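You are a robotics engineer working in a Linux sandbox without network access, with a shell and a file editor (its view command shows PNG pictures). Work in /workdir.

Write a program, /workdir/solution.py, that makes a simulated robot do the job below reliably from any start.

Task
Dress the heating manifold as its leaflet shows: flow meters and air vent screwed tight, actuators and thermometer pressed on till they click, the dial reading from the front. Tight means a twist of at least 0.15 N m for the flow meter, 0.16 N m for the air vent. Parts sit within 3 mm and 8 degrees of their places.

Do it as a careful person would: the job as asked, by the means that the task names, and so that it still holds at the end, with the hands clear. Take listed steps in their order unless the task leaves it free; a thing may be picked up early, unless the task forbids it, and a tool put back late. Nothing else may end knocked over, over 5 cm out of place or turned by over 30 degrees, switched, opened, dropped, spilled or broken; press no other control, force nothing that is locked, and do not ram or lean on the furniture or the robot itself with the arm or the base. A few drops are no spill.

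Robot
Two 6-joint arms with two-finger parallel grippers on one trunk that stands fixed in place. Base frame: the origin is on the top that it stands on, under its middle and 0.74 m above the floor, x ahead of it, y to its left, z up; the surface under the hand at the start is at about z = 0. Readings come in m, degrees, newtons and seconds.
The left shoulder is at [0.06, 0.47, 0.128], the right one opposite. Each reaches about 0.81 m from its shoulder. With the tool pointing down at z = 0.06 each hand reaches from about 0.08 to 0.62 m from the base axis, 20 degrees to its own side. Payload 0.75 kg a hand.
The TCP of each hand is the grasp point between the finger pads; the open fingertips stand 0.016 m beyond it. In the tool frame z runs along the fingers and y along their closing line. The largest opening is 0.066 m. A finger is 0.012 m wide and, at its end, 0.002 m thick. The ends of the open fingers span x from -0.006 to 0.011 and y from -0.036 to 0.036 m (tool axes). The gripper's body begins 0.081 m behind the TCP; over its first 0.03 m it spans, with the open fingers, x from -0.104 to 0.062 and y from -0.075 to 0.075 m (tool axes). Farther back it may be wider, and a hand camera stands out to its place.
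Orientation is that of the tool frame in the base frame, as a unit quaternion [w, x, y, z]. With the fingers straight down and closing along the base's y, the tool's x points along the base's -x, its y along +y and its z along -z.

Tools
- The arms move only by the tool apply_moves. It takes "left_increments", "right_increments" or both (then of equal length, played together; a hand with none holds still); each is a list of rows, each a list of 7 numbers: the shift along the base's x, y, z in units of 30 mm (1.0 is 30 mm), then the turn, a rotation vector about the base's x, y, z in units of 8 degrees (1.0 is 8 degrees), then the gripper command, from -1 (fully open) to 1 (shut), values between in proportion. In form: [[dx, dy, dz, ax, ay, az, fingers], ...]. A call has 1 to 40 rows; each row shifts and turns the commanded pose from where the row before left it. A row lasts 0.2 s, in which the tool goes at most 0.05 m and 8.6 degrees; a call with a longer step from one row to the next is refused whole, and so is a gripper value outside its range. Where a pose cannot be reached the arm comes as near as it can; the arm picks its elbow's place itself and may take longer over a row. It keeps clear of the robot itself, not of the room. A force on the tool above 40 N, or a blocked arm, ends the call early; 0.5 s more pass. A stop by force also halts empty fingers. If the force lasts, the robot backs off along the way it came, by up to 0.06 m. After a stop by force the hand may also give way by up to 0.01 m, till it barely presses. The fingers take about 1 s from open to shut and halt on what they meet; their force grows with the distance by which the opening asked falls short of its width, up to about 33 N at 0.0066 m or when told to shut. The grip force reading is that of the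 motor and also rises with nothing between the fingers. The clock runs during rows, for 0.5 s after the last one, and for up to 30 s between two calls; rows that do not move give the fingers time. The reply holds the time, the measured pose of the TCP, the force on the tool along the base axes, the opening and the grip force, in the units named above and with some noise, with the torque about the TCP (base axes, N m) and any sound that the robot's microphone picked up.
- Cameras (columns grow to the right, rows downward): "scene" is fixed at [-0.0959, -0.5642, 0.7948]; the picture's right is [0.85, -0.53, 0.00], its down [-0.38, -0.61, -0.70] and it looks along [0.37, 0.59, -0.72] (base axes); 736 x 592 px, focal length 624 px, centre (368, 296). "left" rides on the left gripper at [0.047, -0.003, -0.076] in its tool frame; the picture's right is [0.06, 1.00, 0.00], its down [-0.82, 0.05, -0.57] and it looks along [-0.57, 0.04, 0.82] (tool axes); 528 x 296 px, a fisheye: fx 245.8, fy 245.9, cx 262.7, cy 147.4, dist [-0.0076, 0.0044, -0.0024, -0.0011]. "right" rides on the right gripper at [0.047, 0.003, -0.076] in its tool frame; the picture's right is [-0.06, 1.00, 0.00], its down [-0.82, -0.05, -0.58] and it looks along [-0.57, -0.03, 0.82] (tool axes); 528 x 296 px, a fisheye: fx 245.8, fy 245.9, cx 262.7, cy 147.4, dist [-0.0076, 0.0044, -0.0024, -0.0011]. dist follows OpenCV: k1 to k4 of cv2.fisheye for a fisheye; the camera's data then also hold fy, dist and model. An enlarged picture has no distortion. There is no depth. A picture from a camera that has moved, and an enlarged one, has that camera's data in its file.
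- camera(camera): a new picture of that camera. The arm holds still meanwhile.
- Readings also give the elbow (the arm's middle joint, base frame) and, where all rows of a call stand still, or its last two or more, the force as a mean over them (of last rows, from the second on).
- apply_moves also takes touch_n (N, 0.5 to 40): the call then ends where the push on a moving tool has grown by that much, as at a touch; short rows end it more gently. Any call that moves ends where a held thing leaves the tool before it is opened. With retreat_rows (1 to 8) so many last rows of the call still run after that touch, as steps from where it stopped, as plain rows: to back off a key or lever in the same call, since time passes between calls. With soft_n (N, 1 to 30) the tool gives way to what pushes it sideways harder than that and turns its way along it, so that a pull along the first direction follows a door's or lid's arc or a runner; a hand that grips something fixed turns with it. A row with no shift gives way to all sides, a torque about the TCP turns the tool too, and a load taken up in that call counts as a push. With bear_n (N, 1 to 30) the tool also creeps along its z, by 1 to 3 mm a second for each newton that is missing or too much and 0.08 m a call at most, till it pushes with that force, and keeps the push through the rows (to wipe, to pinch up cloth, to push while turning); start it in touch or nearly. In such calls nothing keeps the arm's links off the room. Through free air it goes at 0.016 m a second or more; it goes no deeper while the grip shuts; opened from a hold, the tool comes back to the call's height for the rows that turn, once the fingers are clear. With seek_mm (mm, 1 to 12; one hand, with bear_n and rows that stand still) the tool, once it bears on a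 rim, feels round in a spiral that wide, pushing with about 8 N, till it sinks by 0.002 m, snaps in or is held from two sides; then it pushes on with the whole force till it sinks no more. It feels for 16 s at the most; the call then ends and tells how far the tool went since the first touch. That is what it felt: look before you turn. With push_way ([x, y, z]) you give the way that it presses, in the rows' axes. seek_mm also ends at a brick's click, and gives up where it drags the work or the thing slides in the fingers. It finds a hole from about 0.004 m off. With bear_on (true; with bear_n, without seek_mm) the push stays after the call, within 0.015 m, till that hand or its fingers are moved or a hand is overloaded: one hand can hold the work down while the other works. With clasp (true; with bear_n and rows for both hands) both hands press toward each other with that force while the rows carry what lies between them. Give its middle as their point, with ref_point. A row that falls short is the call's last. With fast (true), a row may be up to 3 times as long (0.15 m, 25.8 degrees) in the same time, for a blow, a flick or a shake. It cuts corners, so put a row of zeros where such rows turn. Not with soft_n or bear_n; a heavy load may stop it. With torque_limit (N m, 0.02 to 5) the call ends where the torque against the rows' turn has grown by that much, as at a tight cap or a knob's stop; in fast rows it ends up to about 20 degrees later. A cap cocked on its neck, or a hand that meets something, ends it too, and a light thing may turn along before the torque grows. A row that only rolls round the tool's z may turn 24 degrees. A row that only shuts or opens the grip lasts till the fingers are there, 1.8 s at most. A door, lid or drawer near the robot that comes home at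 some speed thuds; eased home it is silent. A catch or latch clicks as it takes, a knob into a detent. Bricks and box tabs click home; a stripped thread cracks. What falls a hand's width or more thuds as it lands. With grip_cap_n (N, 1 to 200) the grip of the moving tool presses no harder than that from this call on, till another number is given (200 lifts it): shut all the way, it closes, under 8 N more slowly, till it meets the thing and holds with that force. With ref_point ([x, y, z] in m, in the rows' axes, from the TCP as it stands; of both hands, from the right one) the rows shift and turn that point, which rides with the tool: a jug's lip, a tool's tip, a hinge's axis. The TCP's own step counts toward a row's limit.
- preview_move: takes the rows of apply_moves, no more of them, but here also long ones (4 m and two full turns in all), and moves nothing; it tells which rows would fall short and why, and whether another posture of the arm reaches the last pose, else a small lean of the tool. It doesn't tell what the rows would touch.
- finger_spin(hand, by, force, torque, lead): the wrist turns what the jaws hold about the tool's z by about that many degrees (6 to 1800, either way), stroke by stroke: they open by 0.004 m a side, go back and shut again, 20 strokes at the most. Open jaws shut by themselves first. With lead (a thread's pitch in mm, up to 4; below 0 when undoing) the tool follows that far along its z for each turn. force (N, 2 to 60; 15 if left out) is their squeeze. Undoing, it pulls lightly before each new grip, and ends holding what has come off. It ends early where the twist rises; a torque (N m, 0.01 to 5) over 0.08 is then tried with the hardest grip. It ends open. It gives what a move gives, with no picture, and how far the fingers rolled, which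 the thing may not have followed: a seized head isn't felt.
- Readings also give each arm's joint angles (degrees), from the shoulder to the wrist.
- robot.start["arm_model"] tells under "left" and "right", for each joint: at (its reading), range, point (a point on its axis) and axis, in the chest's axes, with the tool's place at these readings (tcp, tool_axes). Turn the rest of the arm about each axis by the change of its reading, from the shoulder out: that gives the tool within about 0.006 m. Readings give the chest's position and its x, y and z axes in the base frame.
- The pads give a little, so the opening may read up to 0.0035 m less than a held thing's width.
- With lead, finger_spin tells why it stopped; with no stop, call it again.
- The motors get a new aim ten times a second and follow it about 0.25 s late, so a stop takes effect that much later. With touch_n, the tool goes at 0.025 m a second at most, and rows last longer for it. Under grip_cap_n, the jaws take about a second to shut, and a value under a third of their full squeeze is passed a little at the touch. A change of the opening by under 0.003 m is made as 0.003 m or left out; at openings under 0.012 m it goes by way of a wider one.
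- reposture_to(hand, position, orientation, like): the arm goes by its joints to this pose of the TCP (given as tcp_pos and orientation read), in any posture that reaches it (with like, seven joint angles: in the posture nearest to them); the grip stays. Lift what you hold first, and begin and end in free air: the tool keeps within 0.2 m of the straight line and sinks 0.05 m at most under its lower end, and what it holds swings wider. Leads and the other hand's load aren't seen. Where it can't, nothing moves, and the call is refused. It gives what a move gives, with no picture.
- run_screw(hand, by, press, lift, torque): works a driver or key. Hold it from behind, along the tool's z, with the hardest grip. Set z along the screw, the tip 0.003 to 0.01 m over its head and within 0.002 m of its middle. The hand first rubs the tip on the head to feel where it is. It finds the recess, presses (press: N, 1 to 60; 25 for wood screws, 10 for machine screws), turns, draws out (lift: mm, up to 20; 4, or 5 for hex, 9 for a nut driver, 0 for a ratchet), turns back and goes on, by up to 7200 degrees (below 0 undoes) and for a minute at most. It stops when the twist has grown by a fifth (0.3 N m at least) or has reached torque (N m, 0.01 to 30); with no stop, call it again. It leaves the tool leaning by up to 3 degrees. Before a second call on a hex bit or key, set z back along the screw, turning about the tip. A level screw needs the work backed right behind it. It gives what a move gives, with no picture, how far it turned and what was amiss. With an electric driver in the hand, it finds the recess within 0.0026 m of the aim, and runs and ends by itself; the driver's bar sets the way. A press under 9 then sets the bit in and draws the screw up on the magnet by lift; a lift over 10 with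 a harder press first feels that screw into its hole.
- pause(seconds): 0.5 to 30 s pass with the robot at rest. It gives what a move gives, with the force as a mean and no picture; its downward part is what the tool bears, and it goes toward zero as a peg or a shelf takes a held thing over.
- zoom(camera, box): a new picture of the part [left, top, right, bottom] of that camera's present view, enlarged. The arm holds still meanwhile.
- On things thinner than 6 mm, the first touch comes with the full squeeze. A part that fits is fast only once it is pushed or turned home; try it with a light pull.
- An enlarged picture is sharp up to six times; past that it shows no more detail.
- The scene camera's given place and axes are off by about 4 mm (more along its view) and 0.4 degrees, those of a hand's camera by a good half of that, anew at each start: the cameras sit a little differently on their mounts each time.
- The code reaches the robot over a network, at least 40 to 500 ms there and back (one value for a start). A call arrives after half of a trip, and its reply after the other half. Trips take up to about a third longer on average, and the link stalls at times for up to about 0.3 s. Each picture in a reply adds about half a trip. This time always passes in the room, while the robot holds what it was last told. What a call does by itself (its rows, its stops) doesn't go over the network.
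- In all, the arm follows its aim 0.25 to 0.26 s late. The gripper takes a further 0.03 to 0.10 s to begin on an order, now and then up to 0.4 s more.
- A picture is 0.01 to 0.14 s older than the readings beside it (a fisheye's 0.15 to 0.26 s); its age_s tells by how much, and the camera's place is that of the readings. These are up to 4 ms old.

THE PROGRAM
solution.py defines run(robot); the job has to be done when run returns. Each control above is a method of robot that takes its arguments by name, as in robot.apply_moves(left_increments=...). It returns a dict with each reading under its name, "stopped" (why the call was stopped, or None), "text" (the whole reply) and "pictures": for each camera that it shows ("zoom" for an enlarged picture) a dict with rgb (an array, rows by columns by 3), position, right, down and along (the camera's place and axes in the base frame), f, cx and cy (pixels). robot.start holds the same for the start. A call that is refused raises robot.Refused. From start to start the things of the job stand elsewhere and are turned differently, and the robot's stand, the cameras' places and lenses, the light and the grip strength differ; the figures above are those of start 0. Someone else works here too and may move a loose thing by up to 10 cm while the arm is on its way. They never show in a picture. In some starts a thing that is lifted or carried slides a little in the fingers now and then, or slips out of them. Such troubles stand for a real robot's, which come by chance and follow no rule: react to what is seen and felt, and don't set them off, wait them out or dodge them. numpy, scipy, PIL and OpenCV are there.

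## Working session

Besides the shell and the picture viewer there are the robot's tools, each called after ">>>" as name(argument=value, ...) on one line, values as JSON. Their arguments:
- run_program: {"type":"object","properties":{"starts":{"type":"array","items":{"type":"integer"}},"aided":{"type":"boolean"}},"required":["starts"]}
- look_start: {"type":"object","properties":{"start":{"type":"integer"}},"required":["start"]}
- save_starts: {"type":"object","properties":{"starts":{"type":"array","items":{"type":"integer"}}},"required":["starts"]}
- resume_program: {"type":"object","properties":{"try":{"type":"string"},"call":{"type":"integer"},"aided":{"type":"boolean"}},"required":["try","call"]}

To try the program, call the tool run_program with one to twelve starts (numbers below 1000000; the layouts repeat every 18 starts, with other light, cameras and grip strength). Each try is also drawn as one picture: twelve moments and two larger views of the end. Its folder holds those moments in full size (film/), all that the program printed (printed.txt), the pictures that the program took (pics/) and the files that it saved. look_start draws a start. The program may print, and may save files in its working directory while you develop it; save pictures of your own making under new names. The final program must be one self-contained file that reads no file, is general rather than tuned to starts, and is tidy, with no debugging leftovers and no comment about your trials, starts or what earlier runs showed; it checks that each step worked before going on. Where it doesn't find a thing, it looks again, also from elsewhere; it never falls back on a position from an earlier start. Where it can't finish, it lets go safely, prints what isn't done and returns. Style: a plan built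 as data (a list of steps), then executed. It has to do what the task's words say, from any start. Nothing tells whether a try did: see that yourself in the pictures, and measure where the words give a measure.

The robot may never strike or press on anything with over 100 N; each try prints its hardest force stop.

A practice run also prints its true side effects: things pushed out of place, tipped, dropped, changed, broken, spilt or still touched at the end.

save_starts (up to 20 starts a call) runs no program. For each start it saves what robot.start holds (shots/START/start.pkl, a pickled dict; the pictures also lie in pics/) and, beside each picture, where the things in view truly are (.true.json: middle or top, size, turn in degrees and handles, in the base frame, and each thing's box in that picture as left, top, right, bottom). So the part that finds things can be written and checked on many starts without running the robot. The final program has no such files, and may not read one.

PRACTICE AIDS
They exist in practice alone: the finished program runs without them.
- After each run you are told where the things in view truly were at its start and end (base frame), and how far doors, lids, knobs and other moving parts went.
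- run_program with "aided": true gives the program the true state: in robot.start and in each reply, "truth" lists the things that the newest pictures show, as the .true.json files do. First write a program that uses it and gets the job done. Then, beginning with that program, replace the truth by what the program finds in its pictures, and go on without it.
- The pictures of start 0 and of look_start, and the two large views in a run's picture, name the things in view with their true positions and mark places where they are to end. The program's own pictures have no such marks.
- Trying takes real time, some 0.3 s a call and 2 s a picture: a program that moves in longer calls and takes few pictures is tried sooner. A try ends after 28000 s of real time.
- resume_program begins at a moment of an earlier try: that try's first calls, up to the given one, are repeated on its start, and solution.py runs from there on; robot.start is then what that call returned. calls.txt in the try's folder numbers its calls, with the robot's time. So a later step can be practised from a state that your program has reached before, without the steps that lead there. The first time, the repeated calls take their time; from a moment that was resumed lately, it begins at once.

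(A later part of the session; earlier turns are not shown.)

```bash
cd /workdir && cat src/d_arm.py src/e_parts.py
```

```text
# ---------------------------------------------------------------- the arms

STIFFNESS = np.array([3.3, 3.3, 3.4, 0.88, 1.9, 0.4])          # N m for each degree
SAG = np.array([0, 0.155, 0.125, 0, 0.3, 0])                   # degrees for each N m of the arm's weight
DRAG = np.array([0.13, 0.235, 0.13, 0.15, 0.17, 0.17])         # degrees that friction takes without a load
OPENING = 66 * MM
# How far off an arm may be: joint zeros (degrees), its foot (m), its camera's place (m) and axes (rad).
ARM_DOUBT = np.array([1.5, 1.0, 1.0, 3.0, 2.0, 2.0, *[2.5 * MM] * 6, *[0.005] * 3])


class Setback(Exception):
    """A step did not go as it should."""


def friction_band(joints):
    """How far each joint's command leads it when it stands freely, and how much more it takes to move it."""
    elbow = UPPER_ARM * np.sin(np.radians(joints[1] + UPPER_BEND))
    wrist = elbow + FOREARM * np.sin(np.radians(joints[1] + joints[2]))
    hand = wrist + 0.09 * np.sin(np.radians(joints[1] + joints[2] + joints[4]))
    weight = np.array([0, 8.3 * (elbow + hand) + 3.9 * wrist, 3.9 * (wrist - elbow) + 8.3 * (hand - elbow),
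                       0, 8.3 * (hand - wrist), 0])
    return -SAG * weight, DRAG + 0.075 * np.abs(weight)


class Arm:
    """One arm: its readings, where its tool truly is, and moves that make up for sag and friction."""

    def __init__(self, rig, name, start):
        self.rig, self.name = rig, name
        self.signs = np.array([-1, 1, 1, -1, 1, -1]) if name == "left" else np.ones(6)
        self.side = 1 if name == "left" else -1
        self.errors = np.zeros(len(ARM_DOUBT))
        self.fingers = -1.0
        self.shoulder = np.array(start["arm_model"][name]["point"][1]) + start["chest position"]
        self.read(start)
        self.command = self.reading
        self.mount = inverse(self.reading) @ View(start["pictures"][name]).pose

    def read(self, reply):
        w, x, y, z = reply[self.name + "_orientation"]
        self.reading = pose(reply[self.name + "_tcp_pos"], Rotation.from_quat([x, y, z, w]).as_matrix())
        self.posture = [float(angle) for angle in reply[self.name + "_joint angles"]]
        self.joints = backward(self.shoulder, self.reading, np.delete(self.posture, 2) * self.signs)
        self.width = reply[self.name + "_width"]
        self.twist = -np.dot(reply[self.name + "_moment"], self.reading[:3, 2])

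    @property
    def tool(self):
        return self.true_tool(self.errors)

    @property
    def camera(self):
        return self.tool @ self.true_mount(self.errors)

    def true_tool(self, errors):
        return forward(self.shoulder + errors[6:9], self.joints + errors[:6])

    def true_mount(self, errors):
        return nudge(self.mount, errors[9:])

    def joints_for(self, tool, margin=0.0):
        """The joint readings at which the tool truly has this pose; None if it can't with so much of SPARE left."""
        joints = backward(self.shoulder + self.errors[6:9], tool) - self.errors[:6]
        mirrored = joints * self.signs
        within = (JOINT_LOW + margin * SPARE < mirrored) & (mirrored < JOINT_HIGH - margin * SPARE)
        return joints if within.all() else None

    def strain(self, tool):
        """How awkward a pose is for the arm; infinite where it has no room to correct it."""
        joints = self.joints_for(tool, 1.0)
        if joints is None:
            return np.inf
        return (max(0, 45 - joints[2]) / 15) ** 2 + (joints[3] / 60) ** 2 + (joints[5] / 200) ** 2

    def within_reach(self, tool):
        """The pose, moved toward the middle of the arm's range or set more upright, as little as needed."""
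        way, tilt = unit((self.hub[:3, 3] - tool[:3, 3]) * [1, 1, 0]), angle_between(tool[:3, 2], -UP)
        for step in range(20):
            righting = turn(np.cross(tool[:3, 2], -UP), min(2 * step, tilt))
            for option in (shifted(tool, 0.01 * step * way), turned(tool, righting, tool[:3, 3])):
                if self.joints_for(option, 0.6) is not None:
                    return option
        return tool

    def over(self, inward, radius, z, tilt=0.0, roll=0.0):
        """A tool pose at a heading toward the robot's middle and a distance from the shoulder, tilted outward."""
        around = turn(UP, -self.side * inward)
        position = self.shoulder * [1, 1, 0] + around @ [radius, 0, z]
        return pose(position, around @ turn(AXIS_Y, -tilt) @ turn(UP, roll) @ DOWN)

    @property
    def rest(self):
        return self.over(0, 0.26, 0.25)

    @property
    def hub(self):
        return self.over(40, 0.34, 0.26)

    def restate(self):
        """Name the command outright, so that it is known exactly."""
        self.command = forward(self.shoulder, self.joints + friction_band(self.joints)[0])
        x, y, z, w = Rotation.from_matrix(self.command[:3, :3]).as_quat()
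        self.rig.call("reposture_to", hand=self.name, position=self.command[:3, 3].tolist(), orientation=[w, x, y, z],
                      like=self.posture)

    def path(self, waypoints, step, ease=True):
        """Joint readings along straight lines of the wrist through the waypoints, slowing down at the end."""
        path = [self.joints]
        for number, tool in enumerate(waypoints, 1):
            start, end = path[-1], self.joints_for(tool)
            if end is None:
                raise Setback(f"the {self.name} arm can't reach {tool[:3, 3].round(3)}")
            a, b = (forward(self.shoulder, joints) @ pose((0, 0, -HAND)) for joints in (start, end))
            length = np.linalg.norm(b[:3, 3] - a[:3, 3])
            swing = np.abs(end - start)[3:].max() / 7 + abs(end[0] - start[0]) / 12
            count = int(np.ceil(max(length / step, swing, 1)))
            shares = list(np.arange(1, count + 1) / count)
            while ease and number == len(waypoints) and length * (1 - ([0] + shares)[-2]) > 4 * MM:
                shares.insert(-1, 0.4 * ([0] + shares)[-2] + 0.6)
            for share in shares:
                joints = start + share * (end - start)
                wrist = pose(a[:3, 3] + share * (b[:3, 3] - a[:3, 3]), forward(self.shoulder, joints)[:3, :3])
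                path.append(backward(self.shoulder, wrist @ pose((0, 0, HAND)), joints))
        return path

    def rows_to(self, commands):
        """Rows that take the command through these poses."""
        rows = []
        for a, b in zip([self.command, *commands], commands):
            shift, swing = b[:3, 3] - a[:3, 3], turn_vector(b[:3, :3] @ a[:3, :3].T)
            count = int(np.ceil(max(np.linalg.norm(shift) / 0.048, np.linalg.norm(swing) / 8.4, 1)))
            rows += [[*shift / count / 0.03, *swing / count / 8, self.fingers]] * count
        return rows

    def still(self, count=2):
        return [[0, 0, 0, 0, 0, 0, self.fingers]] * count

    def play(self, rows, **options):
        """Run rows, in as many calls as they need, and keep track of the command; gives the last reply."""
        for first in range(0, len(rows), 40):
            some = np.array(rows[first:first + 40], float)
            reply = self.rig.call("apply_moves", **{self.name + "_increments": some.tolist()}, **options)
            for row in some:
                swing = Rotation.from_rotvec(8 * row[3:6], degrees=True).as_matrix()
                self.command = pose(self.command[:3, 3] + 0.03 * row[:3], swing @ self.command[:3, :3])
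            if reply["stopped"] or "out of reach" in reply["text"]:
                self.restate()
                if not (reply["stopped"] and options):
                    raise Setback(f"the {self.name} arm was stopped: {reply['stopped'] or 'out of reach'}")
                break
        return reply

    def flex(self, joints, force):
        """How far each joint's command has to lead it for the tool to exert a force."""
        here = forward(self.shoulder, joints)[:3, 3]
        levers = [np.degrees(forward(self.shoulder, joints + step)[:3, 3] - here) / 0.01 for step in np.eye(6) * 0.01]
        return np.array(levers) @ force / STIFFNESS

    def move(self, *waypoints, step=0.04, push=0.0, **options):
        """Go through the waypoints, each joint's command leading it by what sag and friction take; then push down."""
        path = self.path(waypoints, step)
        ways, commands = np.zeros(6), []
        for before, after in zip(path, path[1:]):
            ways = np.where(np.abs(after - before) > 0.02, np.sign(after - before), ways)
            rest, drag = friction_band(after)
            commands.append(forward(self.shoulder, after + rest + ways * drag))
        if push:
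            flex = self.flex(after, -push * UP)
            ways = np.clip(flex / drag, -1, 1)
            commands = commands[:-1] + [forward(self.shoulder, after + rest + ways * drag + flex)] * 2
        return self.play(self.rows_to(commands) + self.still(), **options)

    def sweep(self, tools, pace, **options):
        """Turn through poses round a part; where the tool stands upright it just rolls, by pace degrees a row."""
        if angle_between(tools[-1][:3, 2], -UP) > 4:
            return self.move(*tools, **options)
        degrees = self.joints_for(tools[-1])[5] - self.joints[5]
        count = 1 + int(abs(degrees) / pace)
        row = [0, 0, 0, *self.command[:3, 2] * degrees / count / 8, self.fingers]
        return self.play([row] * count + self.still(), **options)

    def feel_in(self):
        """Bear down and feel round till the held part sinks into its hole."""
        self.play(self.still(4), bear_n=5, seek_mm=4, push_way=[0, 0, -1])
        self.restate()

    def miss(self, tool):
        """How far the tool is from a pose, with a degree counted as a millimetre."""
        here = self.tool
        return max(np.linalg.norm(tool[:3, 3] - here[:3, 3]),
                   np.linalg.norm(turn_vector(tool[:3, :3] @ here[:3, :3].T)) * MM)

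    def settle(self, tool, within=0.8 * MM, tries=4):
        for _ in range(tries):
            if self.miss(tool) < within:
                break
            self.move(tool, step=0.01)

    def open_to(self, width):
        self.fingers = float(np.clip(1 - 2 * width / OPENING, -1, 1))
        self.play(self.still(2))


# ---------------------------------------------------------------- the kit (mm)

BOARD_TOP = 9 * MM
PORT_X, END_X, RED_Y, BLUE_Y = (-65, -5, 55), 118.1, 50, -45
BAR_TOP, BOSS_TOP, VALVE_TOP, POCKET_TOP = 78.7, 93, 95, 103
NEEDLE = 160.0                                                 # degrees from the dial's lettering to its needle


def manifold_shape():
    """Origin under the plate's middle, the ball valves toward -x, the red bar toward +y."""
    shape = Shape(2.0)
    shape.box((0, 0, 4.7), (328.2, 168.2, 3), STEEL, 0.3, 2)
    for y, cue in ((RED_Y, RED), (BLUE_Y, BLUE)):
        shape.box((15, y, BAR_TOP - 16.7), (249.4, 33.4, 33.4), BRASS, 4.5, 2)
        shape.box((-136.9, y, BAR_TOP + 7.4), (42.8, 11.1, 8.2), cue, 2)
        shape.box((-134, y, BAR_TOP - 16), (48, 30, 30))
        shape.box((144, y, BAR_TOP - 16), (10, 28, 28))
    for x in (*PORT_X, END_X):
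        shape.cylinder((x, RED_Y), BAR_TOP, BOSS_TOP, 12.3, ANY)
        shape.rim((x, RED_Y), BOSS_TOP - 0.3, 12.3, ANY)
        shape.rim((x, RED_Y), BOSS_TOP, 7.6, ANY)
    for x in PORT_X:
        shape.cylinder((x, BLUE_Y), BAR_TOP, BAR_TOP + 5, 16)
        shape.cylinder((x, BLUE_Y), BAR_TOP + 5, VALVE_TOP - 1, 13.3, ANY)
        shape.rim((x, BLUE_Y), VALVE_TOP - 1, 13.3, ANY, 1)
        shape.rim((x, BLUE_Y), VALVE_TOP, 12, ANY)
        shape.cylinder((x, BLUE_Y), VALVE_TOP, VALVE_TOP + 5.2, 1.9, STEEL)
        shape.rim((x, BLUE_Y), VALVE_TOP + 5.2, 1.9, STEEL, 1)
    shape.cylinder((END_X, BLUE_Y), BAR_TOP, POCKET_TOP, 8.8, ANY)
    shape.rim((END_X, BLUE_Y), POCKET_TOP - 0.4, 8.8, ANY)
    shape.rim((END_X, BLUE_Y), POCKET_TOP, 4.5, ANY)
    for x in (-103, 82):
        shape.box((x, 2.5, 27), (10, 145, 42))
    return shape


def threaded_shape(nut):
    """A brass thread with a hexagon above it, up to the height nut."""
    shape = Shape(1.5, stem=nut)
    shape.cylinder((0, 0), 0, 10, 6.4, BRASS)
    shape.rim((0, 0), 0.6, 6.2, BRASS, -1)
    shape.cylinder((0, 0), 10, nut, 10.6, BRASS)
    return shape


def flow_meter_shape():
    shape = threaded_shape(15)
    shape.drum(15.1, 31.5, 13.1, RED)
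    shape.cylinder((0, 0), 31.5, 67, 7.5, ANY)
    shape.rim((0, 0), 33, 7.5, RED, -1, inward=True)
    shape.rim((0, 0), 67, 7.5, ANY, 1)
    for z, side in product(np.arange(39.3, 64, 6), (-1, 1)):
        shape.rim((0, 0), z + 0.23 * side, 7.6, DARK, -1, inward=side > 0, fine=True)
    return shape


def vent_shape():
    shape = threaded_shape(17)
    shape.cylinder((0, 0), 17, 21, 13)
    shape.rim((0, 0), 21, 16.9, ANY, 1)
    shape.drum(21, 52.5, 17, BRASS)
    shape.cylinder((0, 0), 52.5, 56.2, 15)
    shape.rim((0, 0), 56.2, 15, ANY)
    shape.drum(56.2, 64.3, 4.35, GREY)
    return shape


def ring_shape():
    shape = Shape(1.5, bore=13.9)
    shape.drum(1, 8, 19.55, GREY)
    shape.cylinder((0, 0), 8, 15, 16.15)
    shape.rim((0, 0), 15, 16.15, WHITE, -1)
    shape.rim((0, 0), 15, 13.9, DARK, 1)
    shape.rim((0, 0), 15, 13.9, GREY, -1, inward=True)
    shape.rim((0, 0), 1, 13.9, GREY, 1, inward=True)
    return shape


def actuator_shape():
    shape = Shape(1.8)
    shape.drum(0, 45, 21.1, WHITE)
    shape.cylinder((0, 0), 45, 50, 18.05)
    shape.drum(50, 53, 7.9, BLUE)
    for z, radius in ((0, 16.8), (13.7, 21.15), (19.6, 21.15), (50, 18.05)):
        shape.rim((0, 0), z, radius, ANY)
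    return shape


def thermometer_shape():
    shape = Shape(1.5, stem=19.9)
    shape.cylinder((0, 0), 0, 20, 4, ANY)
    shape.rim((0, 0), 0.3, 3.8, ANY)
    shape.drum(20, 32.5, 20, STEEL)
    shape.rim((0, 0), 33.5, 18.7, WHITE)
    return shape


def dial_shape():
    """The ticks and the needle on the thermometer's face, whose lettering runs along x."""
    shape = Shape(0.8)
    shape.cylinder((0, 0), -13.5, -0.5, 20)
    for degrees in range(-30, 211, 20):
        out, across, _ = turn(UP, degrees).T
        shape.rod(15 * out, 17.2 * out, 0.45, DARK)
        shape.rod(16.1 * out - 0.2 * across, 16.1 * out + 0.2 * across, 1.35, DARK)
    shape.rod(np.zeros(3), 11 * turn(UP, NEEDLE)[:, 0], 0.45, RED, 1.5)
    return shape


def board_shape():
    shape = Shape(8.0)
    shape.box((0, 0, -4.5), (840, 300, 9), RED)
    return shape


def holder_shape(length, width, top):
    shape = Shape()
    shape.box((0, 0, top / 2), (length, width, top))
    return shape


@dataclass(frozen=True, eq=False)
class Kind:
    """A kind of part. Heights count from its foot; the fingers hold it from tip upward; it may lie at these tilts."""
    name: str
    shape: Shape
    colour: int
    width: float
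    tip: float
    middle: float
    height: float
    tilts: tuple
    least_evidence: float


FLOW_METER = Kind("flow meter", flow_meter_shape(), RED, 26 * MM, 19 * MM, 27 * MM, 69 * MM, (90, 117), 65)
VENT = Kind("air vent", vent_shape(), BRASS, 34 * MM, 27 * MM, 40 * MM, 64 * MM, (92, 124), 70)
RING = Kind("adapter ring", ring_shape(), GREY, 38.5 * MM, 2 * MM, 8 * MM, 15 * MM, (20, 180), 90)
ACTUATOR = Kind("actuator", actuator_shape(), WHITE, 42 * MM, 20 * MM, 27 * MM, 54 * MM, (90, 180), 150)
THERMOMETER = Kind("dial thermometer", thermometer_shape(), STEEL, 40.5 * MM, 21 * MM, 28 * MM, 33.5 * MM, (52, 180), 100)
KINDS = FLOW_METER, VENT, ACTUATOR, THERMOMETER, RING
SCREWED = FLOW_METER, VENT
STEMMED = *SCREWED, THERMOMETER
MANIFOLD, BOARD, DIAL = manifold_shape(), board_shape(), dial_shape()
HOLDERS = {FLOW_METER: holder_shape(56, 50, 23), VENT: holder_shape(50, 50, 23), THERMOMETER: holder_shape(26, 26, 32)}


@dataclass(frozen=True, eq=False)
class Port:
    """A part's place on the manifold, with the heights of its foot as it enters, as it rests loose and when home."""
    name: str
    kind: Kind
    xy: tuple
    mouth: float
    rest: float
    seat: float

    def foot(self, height, spin=0.0):
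        return pose(np.array([*self.xy, height]) * MM, turn(UP, spin))

    def holds(self, foot):
        """Whether a foot's pose on the manifold is that of a part that has entered this port."""
        return (np.linalg.norm(foot[:2, 3] / MM - self.xy) < 3.5
                and foot[2, 3] / MM < self.rest + np.clip(0.6 * (self.mouth - self.rest), 3.5, 4.5))


BOSSES = [Port(f"flow meter {n}", FLOW_METER, (x, RED_Y), BOSS_TOP, 86.6, 82) for n, x in enumerate(PORT_X, 1)]
END_BOSS = Port("air vent", VENT, (END_X, RED_Y), BOSS_TOP, 88, 82)
VALVES = [Port(f"adapter ring {n}", RING, (x, BLUE_Y), VALVE_TOP, 83, 83) for n, x in enumerate(PORT_X, 1)]
COLLARS = [Port(f"actuator {n}", ACTUATOR, (x, BLUE_Y), 98, 93, 92) for n, x in enumerate(PORT_X, 1)]
POCKET = Port("thermometer", THERMOMETER, (END_X, BLUE_Y), POCKET_TOP, 90.5, 83)
```

```bash
cd /workdir && cat src/a_head.py src/b_kin.py src/c_fit.py
```

```text
"""Dress the floor heating manifold as its leaflet shows."""
from copy import copy
from dataclasses import dataclass, field, replace
from functools import lru_cache
from itertools import groupby, product

import cv2
import numpy as np
from scipy.spatial.transform import Rotation

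MM = 0.001
UP = np.array([0.0, 0.0, 1.0])


# ---------------------------------------------------------------- geometry

def unit(v):
    v = np.asarray(v, float)
    return v / (np.linalg.norm(v, axis=-1, keepdims=True) + 1e-12)


def turn(axis, degrees):
    return Rotation.from_rotvec(unit(axis) * np.radians(degrees)).as_matrix()


def turn_vector(rotation):
    return Rotation.from_matrix(rotation).as_rotvec(degrees=True)


def turn_between(a, b):
    """The shortest rotation that takes direction a to direction b."""
    return turn(np.cross(a, b), angle_between(a, b))


def angle_between(a, b):
    return np.degrees(np.arctan2(np.linalg.norm(np.cross(a, b)), np.dot(a, b)))


def heading(v):
    return np.degrees(np.arctan2(v[1], v[0]))


def wrap(degrees):
    return (degrees + 180.0) % 360.0 - 180.0


def pose(position=(0, 0, 0), rotation=np.eye(3)):
    matrix = np.eye(4)
    matrix[:3, :3], matrix[:3, 3] = rotation, position
    return matrix


def inverse(matrix):
    return pose(-matrix[:3, :3].T @ matrix[:3, 3], matrix[:3, :3].T)


def carry(matrix, points):
    return np.asarray(points, float) @ matrix[:3, :3].T + matrix[:3, 3]


def shifted(matrix, shift):
    return pose(matrix[:3, 3] + shift, matrix[:3, :3])


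def turned(matrix, rotation, about):
    return pose(about + rotation @ (matrix[:3, 3] - about), rotation @ matrix[:3, :3])


# ---------------------------------------------------------------- kinematics

UPPER_ARM, UPPER_BEND, FOREARM, HAND = 0.3059, 11.31, 0.3, 0.2
AXIS_Y = np.array([0.0, 1.0, 0.0])
DOWN = np.diag([-1.0, 1.0, -1.0])
# Degrees as an arm reads them; its waist turns toward the trunk as the reading grows.
JOINT_LOW = np.array([-60.0, -100.0, 23.0, -110.0, 12.0, -172.0])
JOINT_HIGH = np.array([76.0, 68.0, 170.0, 110.0, 122.0, 172.0])
SPARE = np.array([2.5, 3.0, 6.0, 15.0, 5.0, 12.0])


def forward(shoulder, joints):
    """Tool pose for the joints: waist, shoulder, elbow, forearm roll, wrist pitch and tool roll."""
    waist, lift, elbow, twist, pitch, roll = joints
    upper, fore = np.radians([lift + UPPER_BEND, lift + elbow])
    reach = [UPPER_ARM * np.sin(upper) + FOREARM * np.sin(fore), 0, UPPER_ARM * np.cos(upper) + FOREARM * np.cos(fore)]
    rotation = (Rotation.from_euler("ZY", [waist, lift + elbow], degrees=True)
                * Rotation.from_euler("ZYZ", [twist, pitch, roll], degrees=True)).as_matrix()
    return pose(shoulder + turn(UP, waist) @ reach + HAND * rotation[:, 2], rotation)


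def backward(shoulder, tool, near=np.zeros(6)):
    """Joints for a tool pose, the roll nearest to near's; the elbow is straight where the arm is too short."""
    wrist = tool[:3, 3] - HAND * tool[:3, 2] - shoulder
    span = np.linalg.norm(wrist)
    bend = np.arccos(np.clip((span ** 2 - UPPER_ARM ** 2 - FOREARM ** 2) / (2 * UPPER_ARM * FOREARM), -1, 1))
    upper = (np.arctan2(np.hypot(*wrist[:2]), wrist[2])
             - np.arctan2(FOREARM * np.sin(bend), UPPER_ARM + FOREARM * np.cos(bend)))
    waist, lift, elbow = heading(wrist), np.degrees(upper) - UPPER_BEND, np.degrees(bend) + UPPER_BEND
    rest = Rotation.from_euler("ZY", [waist, lift + elbow], degrees=True).as_matrix().T @ tool[:3, :3]
    twist, roll = heading(rest[:, 2]), heading([-rest[2, 0], rest[2, 1]])
    pitch = angle_between(rest[:, 2], UP)
    return np.array([waist, lift, elbow, twist, pitch, near[5] + wrap(roll - near[5])])


# ---------------------------------------------------------------- pictures and edge fitting

BRASS, RED, BLUE, STEEL, DARK, GREY, WHITE, ANY = range(8)
CLOSE_UP = 0.2                                                 # within this distance fine lines show


class View:
    """A picture, its camera, and one map for each colour cue."""

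    def __init__(self, picture):
        self.rgb = np.asarray(picture["rgb"])
        self.height, self.width = self.rgb.shape[:2]
        self.f, self.centre = float(picture["f"]), np.array([picture["cx"], picture["cy"]]) - 0.5
        self.fisheye = picture.get("model") == "fisheye"
        self.dist = np.asarray(picture.get("dist", np.zeros(4)), float)
        axes = np.column_stack([picture["right"], picture["down"], picture["along"]])
        self.pose = pose(picture["position"], Rotation.from_matrix(axes).as_matrix())
        self.hidden, self.leniency = np.zeros((self.height, self.width), bool), 0.0
        self.colour = cv2.GaussianBlur(self.rgb.astype(np.float32), (0, 0), 0.7)
        r, g, b = cv2.split(self.colour)
        light = np.log(0.3 * r + 0.55 * g + 0.15 * b + 20)
        cool = (b - 0.5 * (r + g)) / (b + 0.5 * (r + g) + 20)
        self.cues = np.stack([
            (g - b) / (g + b + 20) / 0.35, (r - g) / (r + g + 20) / 0.35, (b - r) / (b + r + 20) / 0.35,
            cool / 0.15, -light / 0.6, cool / 0.15 - light / 0.9, np.log(b + 20) / 0.45, light / 0.45])

    def bend(self, theta):
        return theta * (1 + sum(k * theta ** (2 * i + 2) for i, k in enumerate(self.dist)))

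    def pixel(self, points):
        """Pixels of points given in the camera's frame."""
        points = np.asarray(points, float)
        flat, depth = points[..., :2], points[..., 2:]
        if not self.fisheye:
            return self.centre + self.f * flat / np.maximum(depth, 1e-4)
        theta = np.minimum(np.arctan2(np.linalg.norm(flat, axis=-1, keepdims=True), depth), 1.45)
        return self.centre + self.f * self.bend(theta) * unit(flat)

    def ray(self, pixels):
        """Unit rays in the camera's frame."""
        flat = (np.asarray(pixels, float) - self.centre) / self.f
        if not self.fisheye:
            return unit(np.concatenate([flat, np.ones_like(flat[..., :1])], -1))
        bent = theta = np.linalg.norm(flat, axis=-1, keepdims=True)
        for _ in range(5):
            theta = theta + bent - self.bend(np.minimum(theta, 1.45))
        return np.concatenate([np.sin(theta) * unit(flat), np.cos(theta)], -1)

    def shows(self, pixels, margin=3):
        u, v = np.moveaxis(np.rint(pixels).astype(int), -1, 0)
        inside = (u >= margin) & (u < self.width - margin) & (v >= margin) & (v < self.height - margin)
        return inside & ~self.hidden[np.clip(v, 0, self.height - 1), np.clip(u, 0, self.width - 1)]

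    def read(self, cues, pixels):
        """Each row of pixels, read from the map of that row's cue."""
        spots = np.clip(pixels, 0, [self.width - 1, self.height - 1]).astype(np.float32)
        spots[..., 1] += (cues * self.height)[:, None]
        return cv2.remap(self.cues.reshape(-1, self.width), spots, None, cv2.INTER_LINEAR)

    def contrast(self, cues, inner, outer, unsigned=1.0):
        """How far rows of pixels exceed others in their cue, or else differ in brightness; all are means of lists."""
        def step(maps):
            return np.mean([self.read(maps, a) - self.read(maps, b) for a, b in zip(inner, outer)], 0)

        own = step(cues)
        own = np.where((cues == ANY)[:, None], unsigned * np.abs(own), np.maximum(own, 0))
        return np.maximum(own, self.leniency * unsigned * np.abs(step(0 * cues + ANY))) if self.leniency else own

    def lenient(self, leniency=0.6):
        """The view for things with no telling background: any edge counts, though less than one of the right cue."""
        view = copy(self)
        view.leniency = leniency
        return view


@dataclass
class Outline:
    """Points on a shape's visible edges, with the edges' directions, outward normals and colour cues."""
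    points: np.ndarray
    along: np.ndarray
    out: np.ndarray
    cues: np.ndarray

    def only(self, keep):
        return Outline(self.points[keep], self.along[keep], self.out[keep], self.cues[keep])

    def in_picture(self, view, placed):
        """Pixels and outward normals in a view, with the shape placed in the camera's frame."""
        spot = view.pixel(carry(placed, self.points))
        along = unit(view.pixel(carry(placed, self.points + 1e-4 * self.along)) - spot)
        normal = along[:, ::-1] * [1, -1]
        out = view.pixel(carry(placed, self.points + 1e-4 * self.out)) - spot
        return spot, normal * np.where(np.sum(normal * out, 1) < 0, -1, 1)[:, None]


class Shape:
    """A thing made of cylinders and boxes (given in mm), which knows its edges as seen from anywhere."""

    def __init__(self, spacing=2.0, bore=0.0, stem=-np.inf):
        """Below the height stem, which a holder may hide, edges count only in a view from the side or from below."""
        self.spacing, self.bore, self.stem = spacing, bore * MM, stem * MM
        self.rods, self.rims, self.solids = [], [], []

    def rod(self, start, end, radius, cue, sparse=1.0, corner=(0, 0, 0)):
        """The two flanks of a round bar; as a box's edge it only outlines on the side of its corner."""
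        count = max(2, round(np.linalg.norm(np.subtract(end, start)) / (self.spacing * sparse)))
        steps = (np.arange(count)[:, None] + 0.5) / count
        points = np.asarray(start) + steps * np.subtract(end, start)
        self.rods += [[*p * MM, *unit(np.subtract(end, start)), radius * MM, cue, *corner] for p in points]

    def rim(self, xy, z, radius, cue, side=0, inward=False, fine=False):
        """A level circle; side +1 or -1 keeps the part that outlines a top or a bottom, 0 all of it."""
        count = max(10, round(2 * np.pi * radius / self.spacing))
        for a in np.arange(count) * 2 * np.pi / count:
            c, s = np.cos(a), np.sin(a)
            self.rims.append([(xy[0] + radius * c) * MM, (xy[1] + radius * s) * MM, z * MM, c, s,
                              cue, side, -1 if inward else 1, fine])

    def cylinder(self, xy, z0, z1, radius, cue=None):
        self.solids.append(np.array([*xy, (z0 + z1) / 2, radius, 0, (z1 - z0) / 2]) * MM)
        if cue is not None:
            self.rod((*xy, z0), (*xy, z1), radius, cue)

    def drum(self, z0, z1, radius, cue):
        """A cylinder on the z axis with its whole outline."""
        self.cylinder((0, 0), z0, z1, radius, cue)
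        self.rim((0, 0), z0, radius, cue, -1)
        self.rim((0, 0), z1, radius, cue, 1)

    def box(self, middle, size, cue=None, rounding=0.0, sparse=1.0):
        middle, half = np.asarray(middle, float), np.asarray(size, float) / 2
        self.solids.append(np.array([*middle, *(half - 0.3 * rounding)]) * MM)
        for axis in range(3) if cue is not None else ():
            for a, b in ((1, 1), (1, -1), (-1, 1), (-1, -1)):
                start, end = (np.roll([way, a, b], axis) * (half - rounding) for way in (-1, 1))
                if half[axis] - rounding > 2:
                    self.rod(middle + start, middle + end, rounding, cue, sparse, np.roll([0, a, b], axis))

    def hides(self, eye, points):
        """Whether a solid lies between the eye and each point."""
        solids = np.array(self.solids)[:, None]
        start, half = eye - solids[..., :3], np.maximum(solids[..., 3:] - 0.2 * MM, 0)
        ray = np.where(np.abs(points - eye) < 1e-9, 1e-9, points - eye)[None]
        a, b = (-half - start) / ray, (half - start) / ray
        enter, leave = np.minimum(a, b), np.maximum(a, b)
        flat = np.sum(ray[..., :2] ** 2, -1)
        closest = -np.sum(start[..., :2] * ray[..., :2], -1) / flat
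        chord = closest ** 2 - (np.sum(start[..., :2] ** 2, -1) - half[..., 0] ** 2) / flat
        chord = np.sign(chord) * np.sqrt(np.abs(chord))
        is_round = solids[..., 4] == 0
        first = np.maximum(np.where(is_round, closest - chord, enter[..., :2].max(-1)), enter[..., 2])
        last = np.minimum(np.where(is_round, closest + chord, leave[..., :2].min(-1)), leave[..., 2])
        hit = (first < last) & (first < 1) & (last > 0)
        if self.bore:
            ends = (np.linalg.norm(eye[:2] + np.clip(at, 0, 1)[..., None] * ray[..., :2], axis=-1) for at in (first, last))
            hit &= np.maximum(*ends) > self.bore + 0.2 * MM
        return hit.any(0)

    def within(self, points, margin):
        """Which points lie within a margin of the box round all the solids."""
        solids = np.array(self.solids)
        half = np.where(solids[:, 3:] == 0, solids[:, 3:4], solids[:, 3:]) + margin
        return ((points > (solids[:, :3] - half).min(0)) & (points < (solids[:, :3] + half).max(0))).all(1)

    def distance(self, points):
        """How far each point lies outside the solids."""
        solids = np.array(self.solids)[:, None]
        offset = np.abs(points - solids[..., :3])
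        is_round = solids[..., 4] == 0
        gaps = np.stack([np.where(is_round, np.hypot(offset[..., 0], offset[..., 1]), offset[..., 0]) - solids[..., 3],
                         np.where(is_round, -1.0, offset[..., 1] - solids[..., 4]), offset[..., 2] - solids[..., 5]])
        return (np.linalg.norm(np.maximum(gaps, 0), axis=0) + np.minimum(gaps.max(0), 0)).min(0)

    def edges(self, eye):
        """All candidate edge points, and which of them show from the eye."""
        rods, rims = np.array(self.rods).reshape(-1, 11), np.array(self.rims).reshape(-1, 9)
        along, radius = rods[:, 3:6], rods[:, 6:7]
        sight = eye - rods[:, :3]
        sight = sight - along * np.sum(sight * along, 1, keepdims=True)
        share = np.minimum(radius / np.linalg.norm(sight, axis=1, keepdims=True), 1)
        outs = [share * unit(sight) + way * np.sqrt(1 - share ** 2) * np.cross(along, unit(sight))
                for way in (1, -1)]
        radial = np.column_stack([rims[:, 3:5], np.zeros(len(rims))])
        sight = unit(eye - rims[:, :3])
        facing = np.sum(sight * radial, 1) > 0
        outlines = (rims[:, 6] == 0) | (facing != (rims[:, 6] * sight[:, 2] > 0))
        outlines &= (rims[:, 8] == 0) | ((np.abs(sight[:, 2]) < 0.89) & (np.linalg.norm(eye) < CLOSE_UP))
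        outline = Outline(
            np.vstack([rods[:, :3] + radius * outs[0], rods[:, :3] + radius * outs[1], rims[:, :3]]),
            np.vstack([along, along, np.cross(UP, radial)]), np.vstack([*outs, radial * rims[:, 7:8]]),
            np.concatenate([rods[:, 7], rods[:, 7], rims[:, 5]]).astype(int))
        beside = np.vstack([*outs, np.zeros_like(radial)]) * 0.6 * MM
        shown = np.concatenate([(out * rods[:, 8:] >= 0).all(1) for out in outs] + [outlines])
        shown &= (outline.points[:, 2] > self.stem) | (unit(eye)[2] < 0.55)
        return outline, shown & ~self.hides(eye, outline.points + beside)

    def outline(self, view, placed, blockers=()):
        """The edges that a view shows; blockers are (shape, pose) pairs in the camera's frame."""
        outline, shown = self.edges(inverse(placed)[:3, 3])
        points = carry(placed, outline.points)
        shown &= (points[:, 2] > 0.01) & view.shows(view.pixel(points))
        for shape, where in blockers:
            shown &= ~shape.hides(inverse(where)[:3, 3], carry(inverse(where), points))
        return outline.only(shown)


def edge_strength(view, cues, spots, normals, offsets, width=1.0):
    """How well each point, moved along its normal by each offset, lies on an edge of its cue (0 to 1)."""
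    line = spots[:, None] + offsets[None, :, None] * normals[:, None]
    across, along = width * normals[:, None], normals[:, None, ::-1] * [1, -1]
    step = view.contrast(cues, *([line + side * across + k * along for k in (-1.5, 0, 1.5)] for side in (-1, 1)))
    return step / (step + 0.4)


def centre_on_edges(view, spots, normals):
    """Move points to where the colour itself changes fastest; the cues put an edge toward its darker side."""
    offsets = np.arange(-2.5, 2.6, 0.5)
    line = (spots[:, None] + offsets[None, :, None] * normals[:, None]).astype(np.float32)
    colours = cv2.remap(view.colour, line, None, cv2.INTER_LINEAR, borderMode=cv2.BORDER_REPLICATE)
    change = np.sum((colours[:, 2:] - colours[:, :-2]) ** 2, -1)
    weights = change ** 2 * np.exp(-0.5 * (offsets[1:-1] / 1.5) ** 2) + 1e-6
    return spots + normals * (weights @ offsets[1:-1] / weights.sum(1))[:, None]


def match_edges(view, outline, placed, reach):
    """For each outline point the nearest good edge: its pixel, normal and weight."""
    spots, normals = outline.in_picture(view, placed)
    pitch = max(0.5, reach / 8)
    offsets = np.arange(-np.ceil(2.2 * reach / pitch) - 1, np.ceil(2.2 * reach / pitch) + 1.5) * pitch
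    strength = edge_strength(view, outline.cues, spots, normals, offsets, max(1.0, pitch))
    before, here, after = strength[:, :-2], strength[:, 1:-1], strength[:, 2:]
    merit = np.where((here >= before) & (here > after), here, 0) * np.exp(-0.5 * (offsets[1:-1] / reach) ** 2)
    best = (np.arange(len(spots)), merit.argmax(1))
    curve = np.minimum(before[best] - 2 * here[best] + after[best], -1e-6)
    offset = offsets[1:-1][best[1]] + pitch * np.clip(0.5 * (before[best] - after[best]) / curve, -0.5, 0.5)
    found = spots + offset[:, None] * normals
    if reach <= 2:
        found = centre_on_edges(view, found, normals)
    return found, normals, np.where((merit[best] > 0) & view.shows(found), here[best] ** 2, 0)


@dataclass
class Fit:
    """A shape's pose in a camera's frame, the share of its edges that were found, and their number."""
    placed: np.ndarray
    support: float = 0.0
    count: int = 0
    information: np.ndarray = field(default_factory=lambda: np.zeros((6, 6)))


def nudge(placed, step):
    return placed @ pose(step[:3], Rotation.from_rotvec(step[3:]).as_matrix())


def difference(placed, other):
    """The step that nudges placed onto other."""
    relative = inverse(placed) @ other
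    return np.concatenate([relative[:3, 3], Rotation.from_matrix(relative[:3, :3]).as_rotvec()])


def fit_shape(view, shape, placed, prior, reaches=(6, 4, 3, 2, 1.5, 1.2), blockers=()):
    """Move a shape onto the picture's edges. prior(pose) gives residuals, in standard deviations."""
    basis = np.eye(6) * 1e-5
    for reach in reaches:
        outline = shape.outline(view, placed, blockers)
        if len(outline.cues) < 12:
            return Fit(placed)
        found, normals, weights = match_edges(view, outline, placed, reach)

        def residuals(at):
            return np.concatenate([np.sum((view.pixel(carry(at, outline.points)) - found) * normals, 1), prior(at)])

        base = residuals(placed)
        slopes = np.column_stack([(residuals(nudge(placed, d)) - base) / 1e-5 for d in basis])
        step, count = np.zeros(6), len(weights)
        for _ in range(5):
            miss = (base + slopes @ step)[:count]
            trust = np.ones(len(base))
            trust[:count] = weights / (1 + (miss / (0.5 * reach)) ** 2) / max(1.0, 0.5 * reach) ** 2
            information = slopes.T @ (trust[:, None] * slopes)
            step = -np.linalg.solve(information + np.eye(6), slopes.T @ (trust * base))
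        placed = nudge(placed, step)
    near = np.abs((base + slopes @ step)[:count]) < max(1.2, reach)
    return Fit(placed, float(np.mean(near & (weights > 0.04))), count, information)


def best_shifts(view, outline, placed, span, pitch, keep=1):
    """Slide an outline over the picture; gives (score, pixel shift) for the best few places."""
    spots, normals = outline.in_picture(view, placed)
    grid = np.arange(-np.ceil(span / pitch), np.ceil(span / pitch) + 1) * pitch
    shifts = np.stack(np.meshgrid(grid, grid), -1).reshape(-1, 2)
    moved, across = spots[:, None] + shifts[None], max(1.0, pitch) * normals[:, None]
    step = view.contrast(outline.cues, [moved - across], [moved + across], 0.5)
    shown = view.shows(moved)
    scores = (np.sum(shown * step / (step + 0.4), 0) / (0.7 * shown.sum(0) + 0.3 * len(spots))).astype(np.float32)
    square = scores.reshape(len(grid), -1)
    peaks = np.flatnonzero(square >= cv2.dilate(square, np.ones((5, 5), np.uint8)))
    return [(scores[i], shifts[i]) for i in peaks[np.argsort(-scores[peaks])][:keep]]


def best_starts(view, shape, guesses, span, blockers, pitch):
    """(guess, start) pairs, best first: each guessed pose swung by up to span pixels to where it matches well."""
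    starts = []
    for guess in guesses:
        outline = shape.outline(view, guess, blockers)
        if len(outline.cues) < 12:
            continue
        outline = outline.only(np.unique(np.linspace(0, len(outline.cues) - 1, 240).astype(int)))
        middle = np.median(view.pixel(carry(guess, outline.points)), 0)
        for score, shift in best_shifts(view, outline, guess, span, pitch, keep=2):
            swing = turn_between(view.ray(middle), view.ray(middle + shift))
            starts.append((score, guess, turned(guess, swing, np.zeros(3))))
    return [start[1:] for start in sorted(starts, key=lambda start: -start[0])]


def search_shape(view, shape, guesses, span, prior, blockers=(), pitch=3.0, tries=3):
    """The best fit of a shape within span pixels of any of the guessed poses."""
    starts = best_starts(view, shape, guesses, span, blockers, pitch)[:tries]
    fits = [fit_shape(view, shape, placed, prior, blockers=blockers) for _, placed in starts]
    return max(fits, key=lambda fit: fit.support * fit.count ** 0.25, default=Fit(guesses[0]))
```

```bash
cd /workdir && cat src/f_rig.py src/g_find.py
```

```text
# ---------------------------------------------------------------- the hand as its own camera sees it (mm)

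FINGER_EDGE = np.array([(11.88, 11.3, -4), (8.72, 0.13, 15.9), (-1.37, -0.15, 14.96), (-17.86, 4.51, -30)])
FINGER_PATCHES = (
    np.array([(8.7, 0.1, 15.9), (-1.4, -0.15, 15), (-28, 7.3, -57), (-10, 10, -85), (20, 65, -80), (19.5, 38, -52)]),
    np.array([(20, 10, -38), (21.5, 19, -37), (21.5, 35, -37), (19, 45, -39), (5, 62, -55), (-5, 12, -60)]))
WIDE_BOX = (114, 0, 414, 200)


class Fingers:
    """The edges of both fingers near their tips, in the tool's frame."""

    def __init__(self, width):
        self.width = width

    def corners(self, points):
        return [(points * MM + [0, self.width / 2, 0]) * [1, side, 1] for side in (1, -1)]

    def outline(self, view, placed, blockers=()):
        points, along, out = [], [], []
        for corners in self.corners(FINGER_EDGE):
            for start, end, count in zip(corners, corners[1:], (14, 5, 24)):
                line = np.linspace(start, end, count + 2)[1:-1]
                points += list(line)
                along += [unit(end - start)] * count
                out += list(unit(line - corners.mean(0)))
        outline = Outline(np.array(points), np.array(along), np.array(out), np.full(len(points), DARK))
        return outline.only(view.shows(view.pixel(carry(placed, outline.points))))

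    def hide(self, view, placed):
        mask = np.zeros(view.hidden.shape, np.uint8)
        for corners in (corners for patch in FINGER_PATCHES for corners in self.corners(patch)):
            border = np.concatenate([np.linspace(a, b, 12) for a, b in zip(corners, np.roll(corners, -1, 0))])
            cv2.fillPoly(mask, [np.clip(view.pixel(carry(placed, border)), -3000, 3000).astype(np.int32)], 1)
        view.hidden |= cv2.dilate(mask, np.ones((7, 7), np.uint8)) > 0


# ---------------------------------------------------------------- the robot and what it believes

SEEN = 0.6                                                     # share of a shape's edges that has to show


def gaussian_prior(placed, covariance):
    whiten = np.linalg.inv(np.linalg.cholesky(covariance))
    return lambda at: whiten @ difference(placed, at)


class Rig:
    """Both arms, and a Kalman filter over their errors and the manifold's place (x, y, heading)."""

    def __init__(self, robot):
        self.robot, self.clicks = robot, 0
        self.arms = self.left, self.right = [Arm(self, name, robot.start) for name in ("left", "right")]
        count = len(ARM_DOUBT)
        self.slots = {self.left: slice(0, count), self.right: slice(count, 2 * count)}
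        self.doubt = np.concatenate([ARM_DOUBT, ARM_DOUBT, [20 * MM, 20 * MM, 3.0]])
        self.state, self.covariance = np.zeros(len(self.doubt)), np.diag(self.doubt ** 2)
        for arm in self.arms:
            arm.errors = self.state[self.slots[arm]]

    def call(self, control, **arguments):
        try:
            reply = getattr(self.robot, control)(**arguments)
        except self.robot.Refused as refusal:
            raise Setback(f"{control} was refused: {refusal}") from refusal
        heard = str(reply.get("heard"))
        self.clicks += heard.count("snap") - heard.count("pop")
        for arm in self.arms if "left_tcp_pos" in reply else ():
            arm.read(reply)
        return reply

    def picture(self, camera, box=None):
        reply = self.call("camera", camera=camera) if box is None else self.call(
            "zoom", camera=camera, box=[int(edge) for edge in box])
        return View(reply["pictures"][camera if box is None else "zoom"])

    def look(self, arm, box=WIDE_BOX):
        """A picture from a hand, with the fingers masked."""
        view = self.picture(arm.name, box)
        view.pose = arm.camera
        Fingers(arm.width).hide(view, inverse(arm.true_mount(arm.errors)))
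        return view

    def manifold(self, state=None):
        x, y, degrees = (self.state if state is None else state)[-3:]
        return pose((x, y, BOARD_TOP), turn(UP, degrees))

    def put_manifold(self, seen):
        self.state[-3:] = *seen[:2, 3], heading(seen[:3, 0])

    def loosen_manifold(self, shift, degrees):
        self.covariance[-3:, -3:] += np.diag([shift, shift, degrees]) ** 2

    def learn(self, view, shape, predict, jitter, blockers=(), start=None):
        """Fit a shape whose pose in the view predict(state) gives, and update the filter if it is seen."""
        expected = predict(self.state)
        slopes = np.column_stack([difference(expected, predict(self.state + 0.01 * step)) / (0.01 * size)
                                  for step, size in zip(np.diag(self.doubt), self.doubt)])
        spread = (slopes @ (self.covariance + np.diag(jitter * self.doubt) ** 2) @ slopes.T
                  + np.diag([0.3 * MM] * 3 + [0.001] * 3) ** 2)
        prior = gaussian_prior(expected, spread)
        fit = fit_shape(view, shape, expected if start is None else start, prior, blockers=blockers)
        if fit.support < 0.75:
            guesses = [turned(expected, turn(UP, degrees), np.zeros(3)) for degrees in (-3, 0, 3)]
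            found = search_shape(view, shape, guesses, 0.13 * view.f, prior, blockers)
            fit = max(fit, found, key=lambda each: each.support * each.count ** 0.25)
        if fit.support > SEEN:
            gain = self.covariance @ slopes.T @ np.linalg.inv(spread)
            self.state += gain @ difference(expected, fit.placed)
            self.covariance -= gain @ (spread - np.linalg.inv(fit.information)) @ gain.T
        return fit

    def learn_mount(self, arm):
        slot = self.slots[arm]
        return self.learn(self.picture(arm.name, WIDE_BOX), Fingers(arm.width),
                          lambda state: inverse(arm.true_mount(state[slot])), 0.05)

    def learn_manifold(self, arm, view, blockers=(), start=None):
        """Gives the manifold's pose as this view shows it, or None; blockers are (shape, pose) pairs."""
        slot, blockers = self.slots[arm], [(shape, inverse(view.pose) @ where) for shape, where in blockers]

        def predict(state):
            return inverse(arm.true_tool(state[slot]) @ arm.true_mount(state[slot])) @ self.manifold(state)

        fit = self.learn(view, MANIFOLD, predict, 0.1, blockers, start)
        view.pose = arm.camera
        return view.pose @ fit.placed if fit.support > SEEN else None


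# ---------------------------------------------------------------- finding things

def level_grid(xs, ys, z):
    return np.stack(np.broadcast_arrays(xs[:, None], ys[None], z), -1)


def likely_places(view, shape, cue, level, step, headings=(0,)):
    """Where a view, laid flat, best shows the shape's section at a level in its colour: (score, pose), best first."""
    grid = level_grid(np.arange(-0.12, 0.62, step), np.arange(-0.72, 0.72, step), BOARD_TOP + level)
    points = carry(inverse(view.pose), grid)
    pixels = view.pixel(points)
    shown = view.shows(pixels) & (points[..., 2] > 0.01)
    if not shown.any():
        return []
    chart = view.read(np.full(len(grid), cue), pixels)
    chart = np.clip(chart - np.median(chart[shown]), -1.5, 1.5) * shown
    size = max(np.hypot(*(np.abs(solid[:2]) + solid[3:5])) for solid in shape.solids) + 7 * step
    span = step * np.arange(-int(size / step), int(size / step) + 1)
    scores = []
    for degrees in headings:
        around = level_grid(span, span, level) @ turn(UP, degrees)
        gaps = shape.distance(around.reshape(-1, 3)).reshape(around.shape[:2])
        inside, outside = gaps < 0, (2 * step < gaps) & (gaps < 7 * step)
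        scores.append(cv2.filter2D(chart, -1, inside / inside.sum() - 0.8 * outside / outside.sum()))
    best = np.max(scores, 0)
    peaks = np.argwhere((best >= cv2.dilate(best, np.ones((17, 17), np.uint8))) & (best > 0))
    places = [(best[i, j], pose([*grid[i, j, :2], BOARD_TOP], turn(UP, headings[np.argmax([s[i, j] for s in scores])])))
              for i, j in peaks]
    return sorted(places, key=lambda place: -place[0])


def fit_manifold(view):
    """The best fit of the manifold anywhere in a view."""
    places = [place for _, place in likely_places(view, MANIFOLD, BRASS, 70 * MM, 4 * MM, range(0, 360, 4))]
    fits = []
    for place, flip in product(places[:2], (0, 180)):
        guess = inverse(view.pose) @ place @ pose(rotation=turn(UP, flip))
        prior = gaussian_prior(guess, np.diag([0.05, 0.03, 0.015, 0.06, 0.06, 0.1]) ** 2)
        guesses = [guess @ pose((along, 0, 0), turn(UP, degrees))
                   for along in (-0.06, -0.03, 0, 0.03, 0.06) for degrees in (-3, 0, 3)]
        span = 0.02 * view.f / np.linalg.norm(guess[:3, 3])
        fit = search_shape(view, MANIFOLD, guesses, span, prior, pitch=2, tries=8)
        fits.append(fit_shape(view, MANIFOLD, fit.placed, prior, reaches=(8, 8, 6, 4, 3, 2, 1.5, 1.2)))
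    return max(fits, key=lambda fit: fit.support * fit.count ** 0.25, default=Fit(np.eye(4)))


@dataclass(eq=False)
class Part:
    """A part, its foot's pose, the share of its edges that the picture showed, and their length less the rest's."""
    kind: Kind
    pose: np.ndarray
    support: float = 1.0
    evidence: float = 0.0
    tries: int = 0

    @property
    def middle(self):
        return carry(self.pose, UP * self.kind.middle)

    @property
    def tilt(self):
        return angle_between(self.pose[:3, 2], UP)

    def among(self, parts, within=25 * MM):
        return any(np.linalg.norm(self.middle - part.middle) < within for part in parts)


@lru_cache
def part_points(kind):
    return np.array([(*turn(UP, degrees)[0, :2] * radius, z + end * half)
                     for _, _, z, radius, _, half in kind.shape.solids
                     for end in (-1, 0, 1) for degrees in range(0, 360, 30)])


def resting(kind, point, tilt=0, toward=0, sight=UP):
    """The pose of a part on the board, its middle on a line of sight through a point, its top tilted to a heading."""
    placed = pose(rotation=turn(UP, toward) @ turn(AXIS_Y, tilt)) @ pose(-UP * kind.middle)
    height = BOARD_TOP - carry(placed, part_points(kind))[:, 2].min() + 5 * MM * (kind in STEMMED and tilt == 0)
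    return shifted(placed, point + sight * (height - point[2]) / sight[2])


def any_pose(kind, point, view):
    """Guesses for all the ways in which a part that shows at a point may rest."""
    ways = [(tilt, toward) for tilt in (0, *kind.tilts) for toward in range(0, 360, 30 if tilt % 180 else 360)]
    return [resting(kind, point, *way, view.pose[:3, 3] - point) for way in ways]


def fit_part(view, kind, guesses, span, blockers, doubt, axes=np.eye(3)):
    """The part as it best fits the view within span of a guessed pose.

    doubt: how far it may lie from the guess along (mm) and about (degrees) the axes. blockers: (shape, pose) pairs.
    """
    eye, middle, axes = inverse(view.pose), UP * kind.middle, view.pose[:3, :3].T @ axes
    guesses, blockers = [eye @ guess for guess in guesses], [(shape, eye @ where) for shape, where in blockers]
    pixels = span * view.f / np.linalg.norm(carry(guesses[0], middle))
    starts = best_starts(view, kind.shape, guesses, pixels, blockers, max(1.5, pixels / 10))
    parts = [Part(kind, view.pose @ guesses[0], 0.0)]
    for guess, start in starts[:2 + len(starts) // 16]:
        def prior(at):
            return np.concatenate([(carry(at, middle) - carry(guess, middle)) @ axes / MM,
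                                   turn_vector(at[:3, :3] @ guess[:3, :3].T) @ axes]) / doubt

        fit = fit_shape(view, kind.shape, start, prior, (4, 3, 2, 1.5, 1.2), blockers)
        evidence = fit.count * (2 * fit.support - 1) * kind.shape.spacing - 3 * np.sum(prior(fit.placed) ** 2)
        part = Part(kind, view.pose @ fit.placed, fit.support, evidence)
        parts.append(read_dial(view, part) if kind is THERMOMETER and fit.support > 0.35 else part)
    return max(parts, key=lambda part: part.evidence)


def read_dial(view, part):
    """Turn a thermometer's pose so that its dial's lettering runs along x; without a needle it is no thermometer."""
    face = inverse(view.pose) @ part.pose @ pose(UP * part.kind.height)
    if inverse(face)[2, 3] < 0:
        return part
    spokes = np.array([np.outer(np.linspace(3, 13, 12) * MM, turn(UP, degrees)[:, 0]) for degrees in range(360)])
    redness = view.read(np.full(360, RED), view.pixel(carry(face, spokes))).mean(1)
    redness -= np.median(redness)
    if redness.max() < 0.12:
        return Part(part.kind, part.pose, 0.0)
    near = redness.argmax() + np.arange(-15, 16)
    face = face @ pose(rotation=turn(UP, np.average(near, weights=np.maximum(redness[near % 360], 0) ** 2) - NEEDLE))
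    strict = view.lenient(0)
    prior = gaussian_prior(face, np.diag([4 * MM] * 3 + [0.35, 0.35, 0.15]) ** 2)
    guesses = [face @ pose(rotation=turn(UP, degrees)) for degrees in (0, -5, 5)]
    starts = best_starts(strict, DIAL, guesses, 2.5 * MM * view.f / np.linalg.norm(face[:3, 3]), (), 1.0)[:2]
    fits = [fit_shape(strict, DIAL, start, prior, (2, 1.5, 1.2, 1.2)) for _, start in starts]
    fit = max(fits, key=lambda fit: fit.support, default=Fit(face))
    foot = view.pose @ (fit.placed if fit.support > 0.7 else face) @ pose(-UP * part.kind.height)
    return Part(part.kind, foot, max(part.support, fit.support), part.evidence + 150 * (fit.support > 0.7))


def fit_resting(view, kind, guesses, span, blockers):
    """The best fit for any way of resting; the first guess is the likeliest, and a fallen thread may rest on anything."""
    parts = []
    for tilt, group in groupby(guesses, key=lambda guess: round(angle_between(guess[:3, 2], UP), 3)):
        height, slant = (8, 12) if kind in SCREWED and tilt > 20 else (5, 8 if kind is RING else 2)
        part = fit_part(view, kind, list(group), span, blockers, (20, 20, height, slant, slant, 20))
        part.evidence *= 1 if angle_between(part.pose[:3, 2], guesses[0][:3, 2]) < 40 else 0.75
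        parts.append(part)
    return max(parts, key=lambda part: part.evidence)


def in_plain_view(view, point, blockers):
    """Whether the view shows all round a point, from well above it."""
    eye, around = view.pose[:3, 3], point + [0.02 * turn(UP, degrees)[0] for degrees in range(0, 360, 45)]
    return (angle_between(eye - point, UP) < 58 and view.shows(view.pixel(carry(inverse(view.pose), around))).all()
            and not any(shape.hides(carry(inverse(where), eye), carry(inverse(where), [point, point * [1, 1, 0]])).all()
                        for shape, where in blockers))


def detect(view, blockers, expected=()):
    """All loose parts in a view: each kind is fitted where one is expected, and where a patch of its colour shows."""
    parts, found = [], []
    for kind in KINDS:
        patches = [place[:3, 3] + UP * kind.middle for score, place in
                   likely_places(view, kind.shape, kind.colour, kind.middle, 2 * MM) if score > 0.22]
        trials = [[part.pose, *any_pose(kind, part.middle, view)] for part in expected if part.kind is kind]
        trials += [any_pose(kind, patch, view) for patch in patches if in_plain_view(view, patch, blockers)][:8]
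        for guesses in trials:
            sure = [part for part in parts if part.evidence > 1.4 * part.kind.least_evidence]
            if not Part(kind, guesses[0]).among(sure, 20 * MM):
                parts.append(fit_resting(view, kind, guesses, 17 * MM, blockers))
    for part in sorted(parts, key=lambda part: -part.evidence):
        if part.evidence > part.kind.least_evidence and not part.among(found):
            found.append(part)
    return found
```

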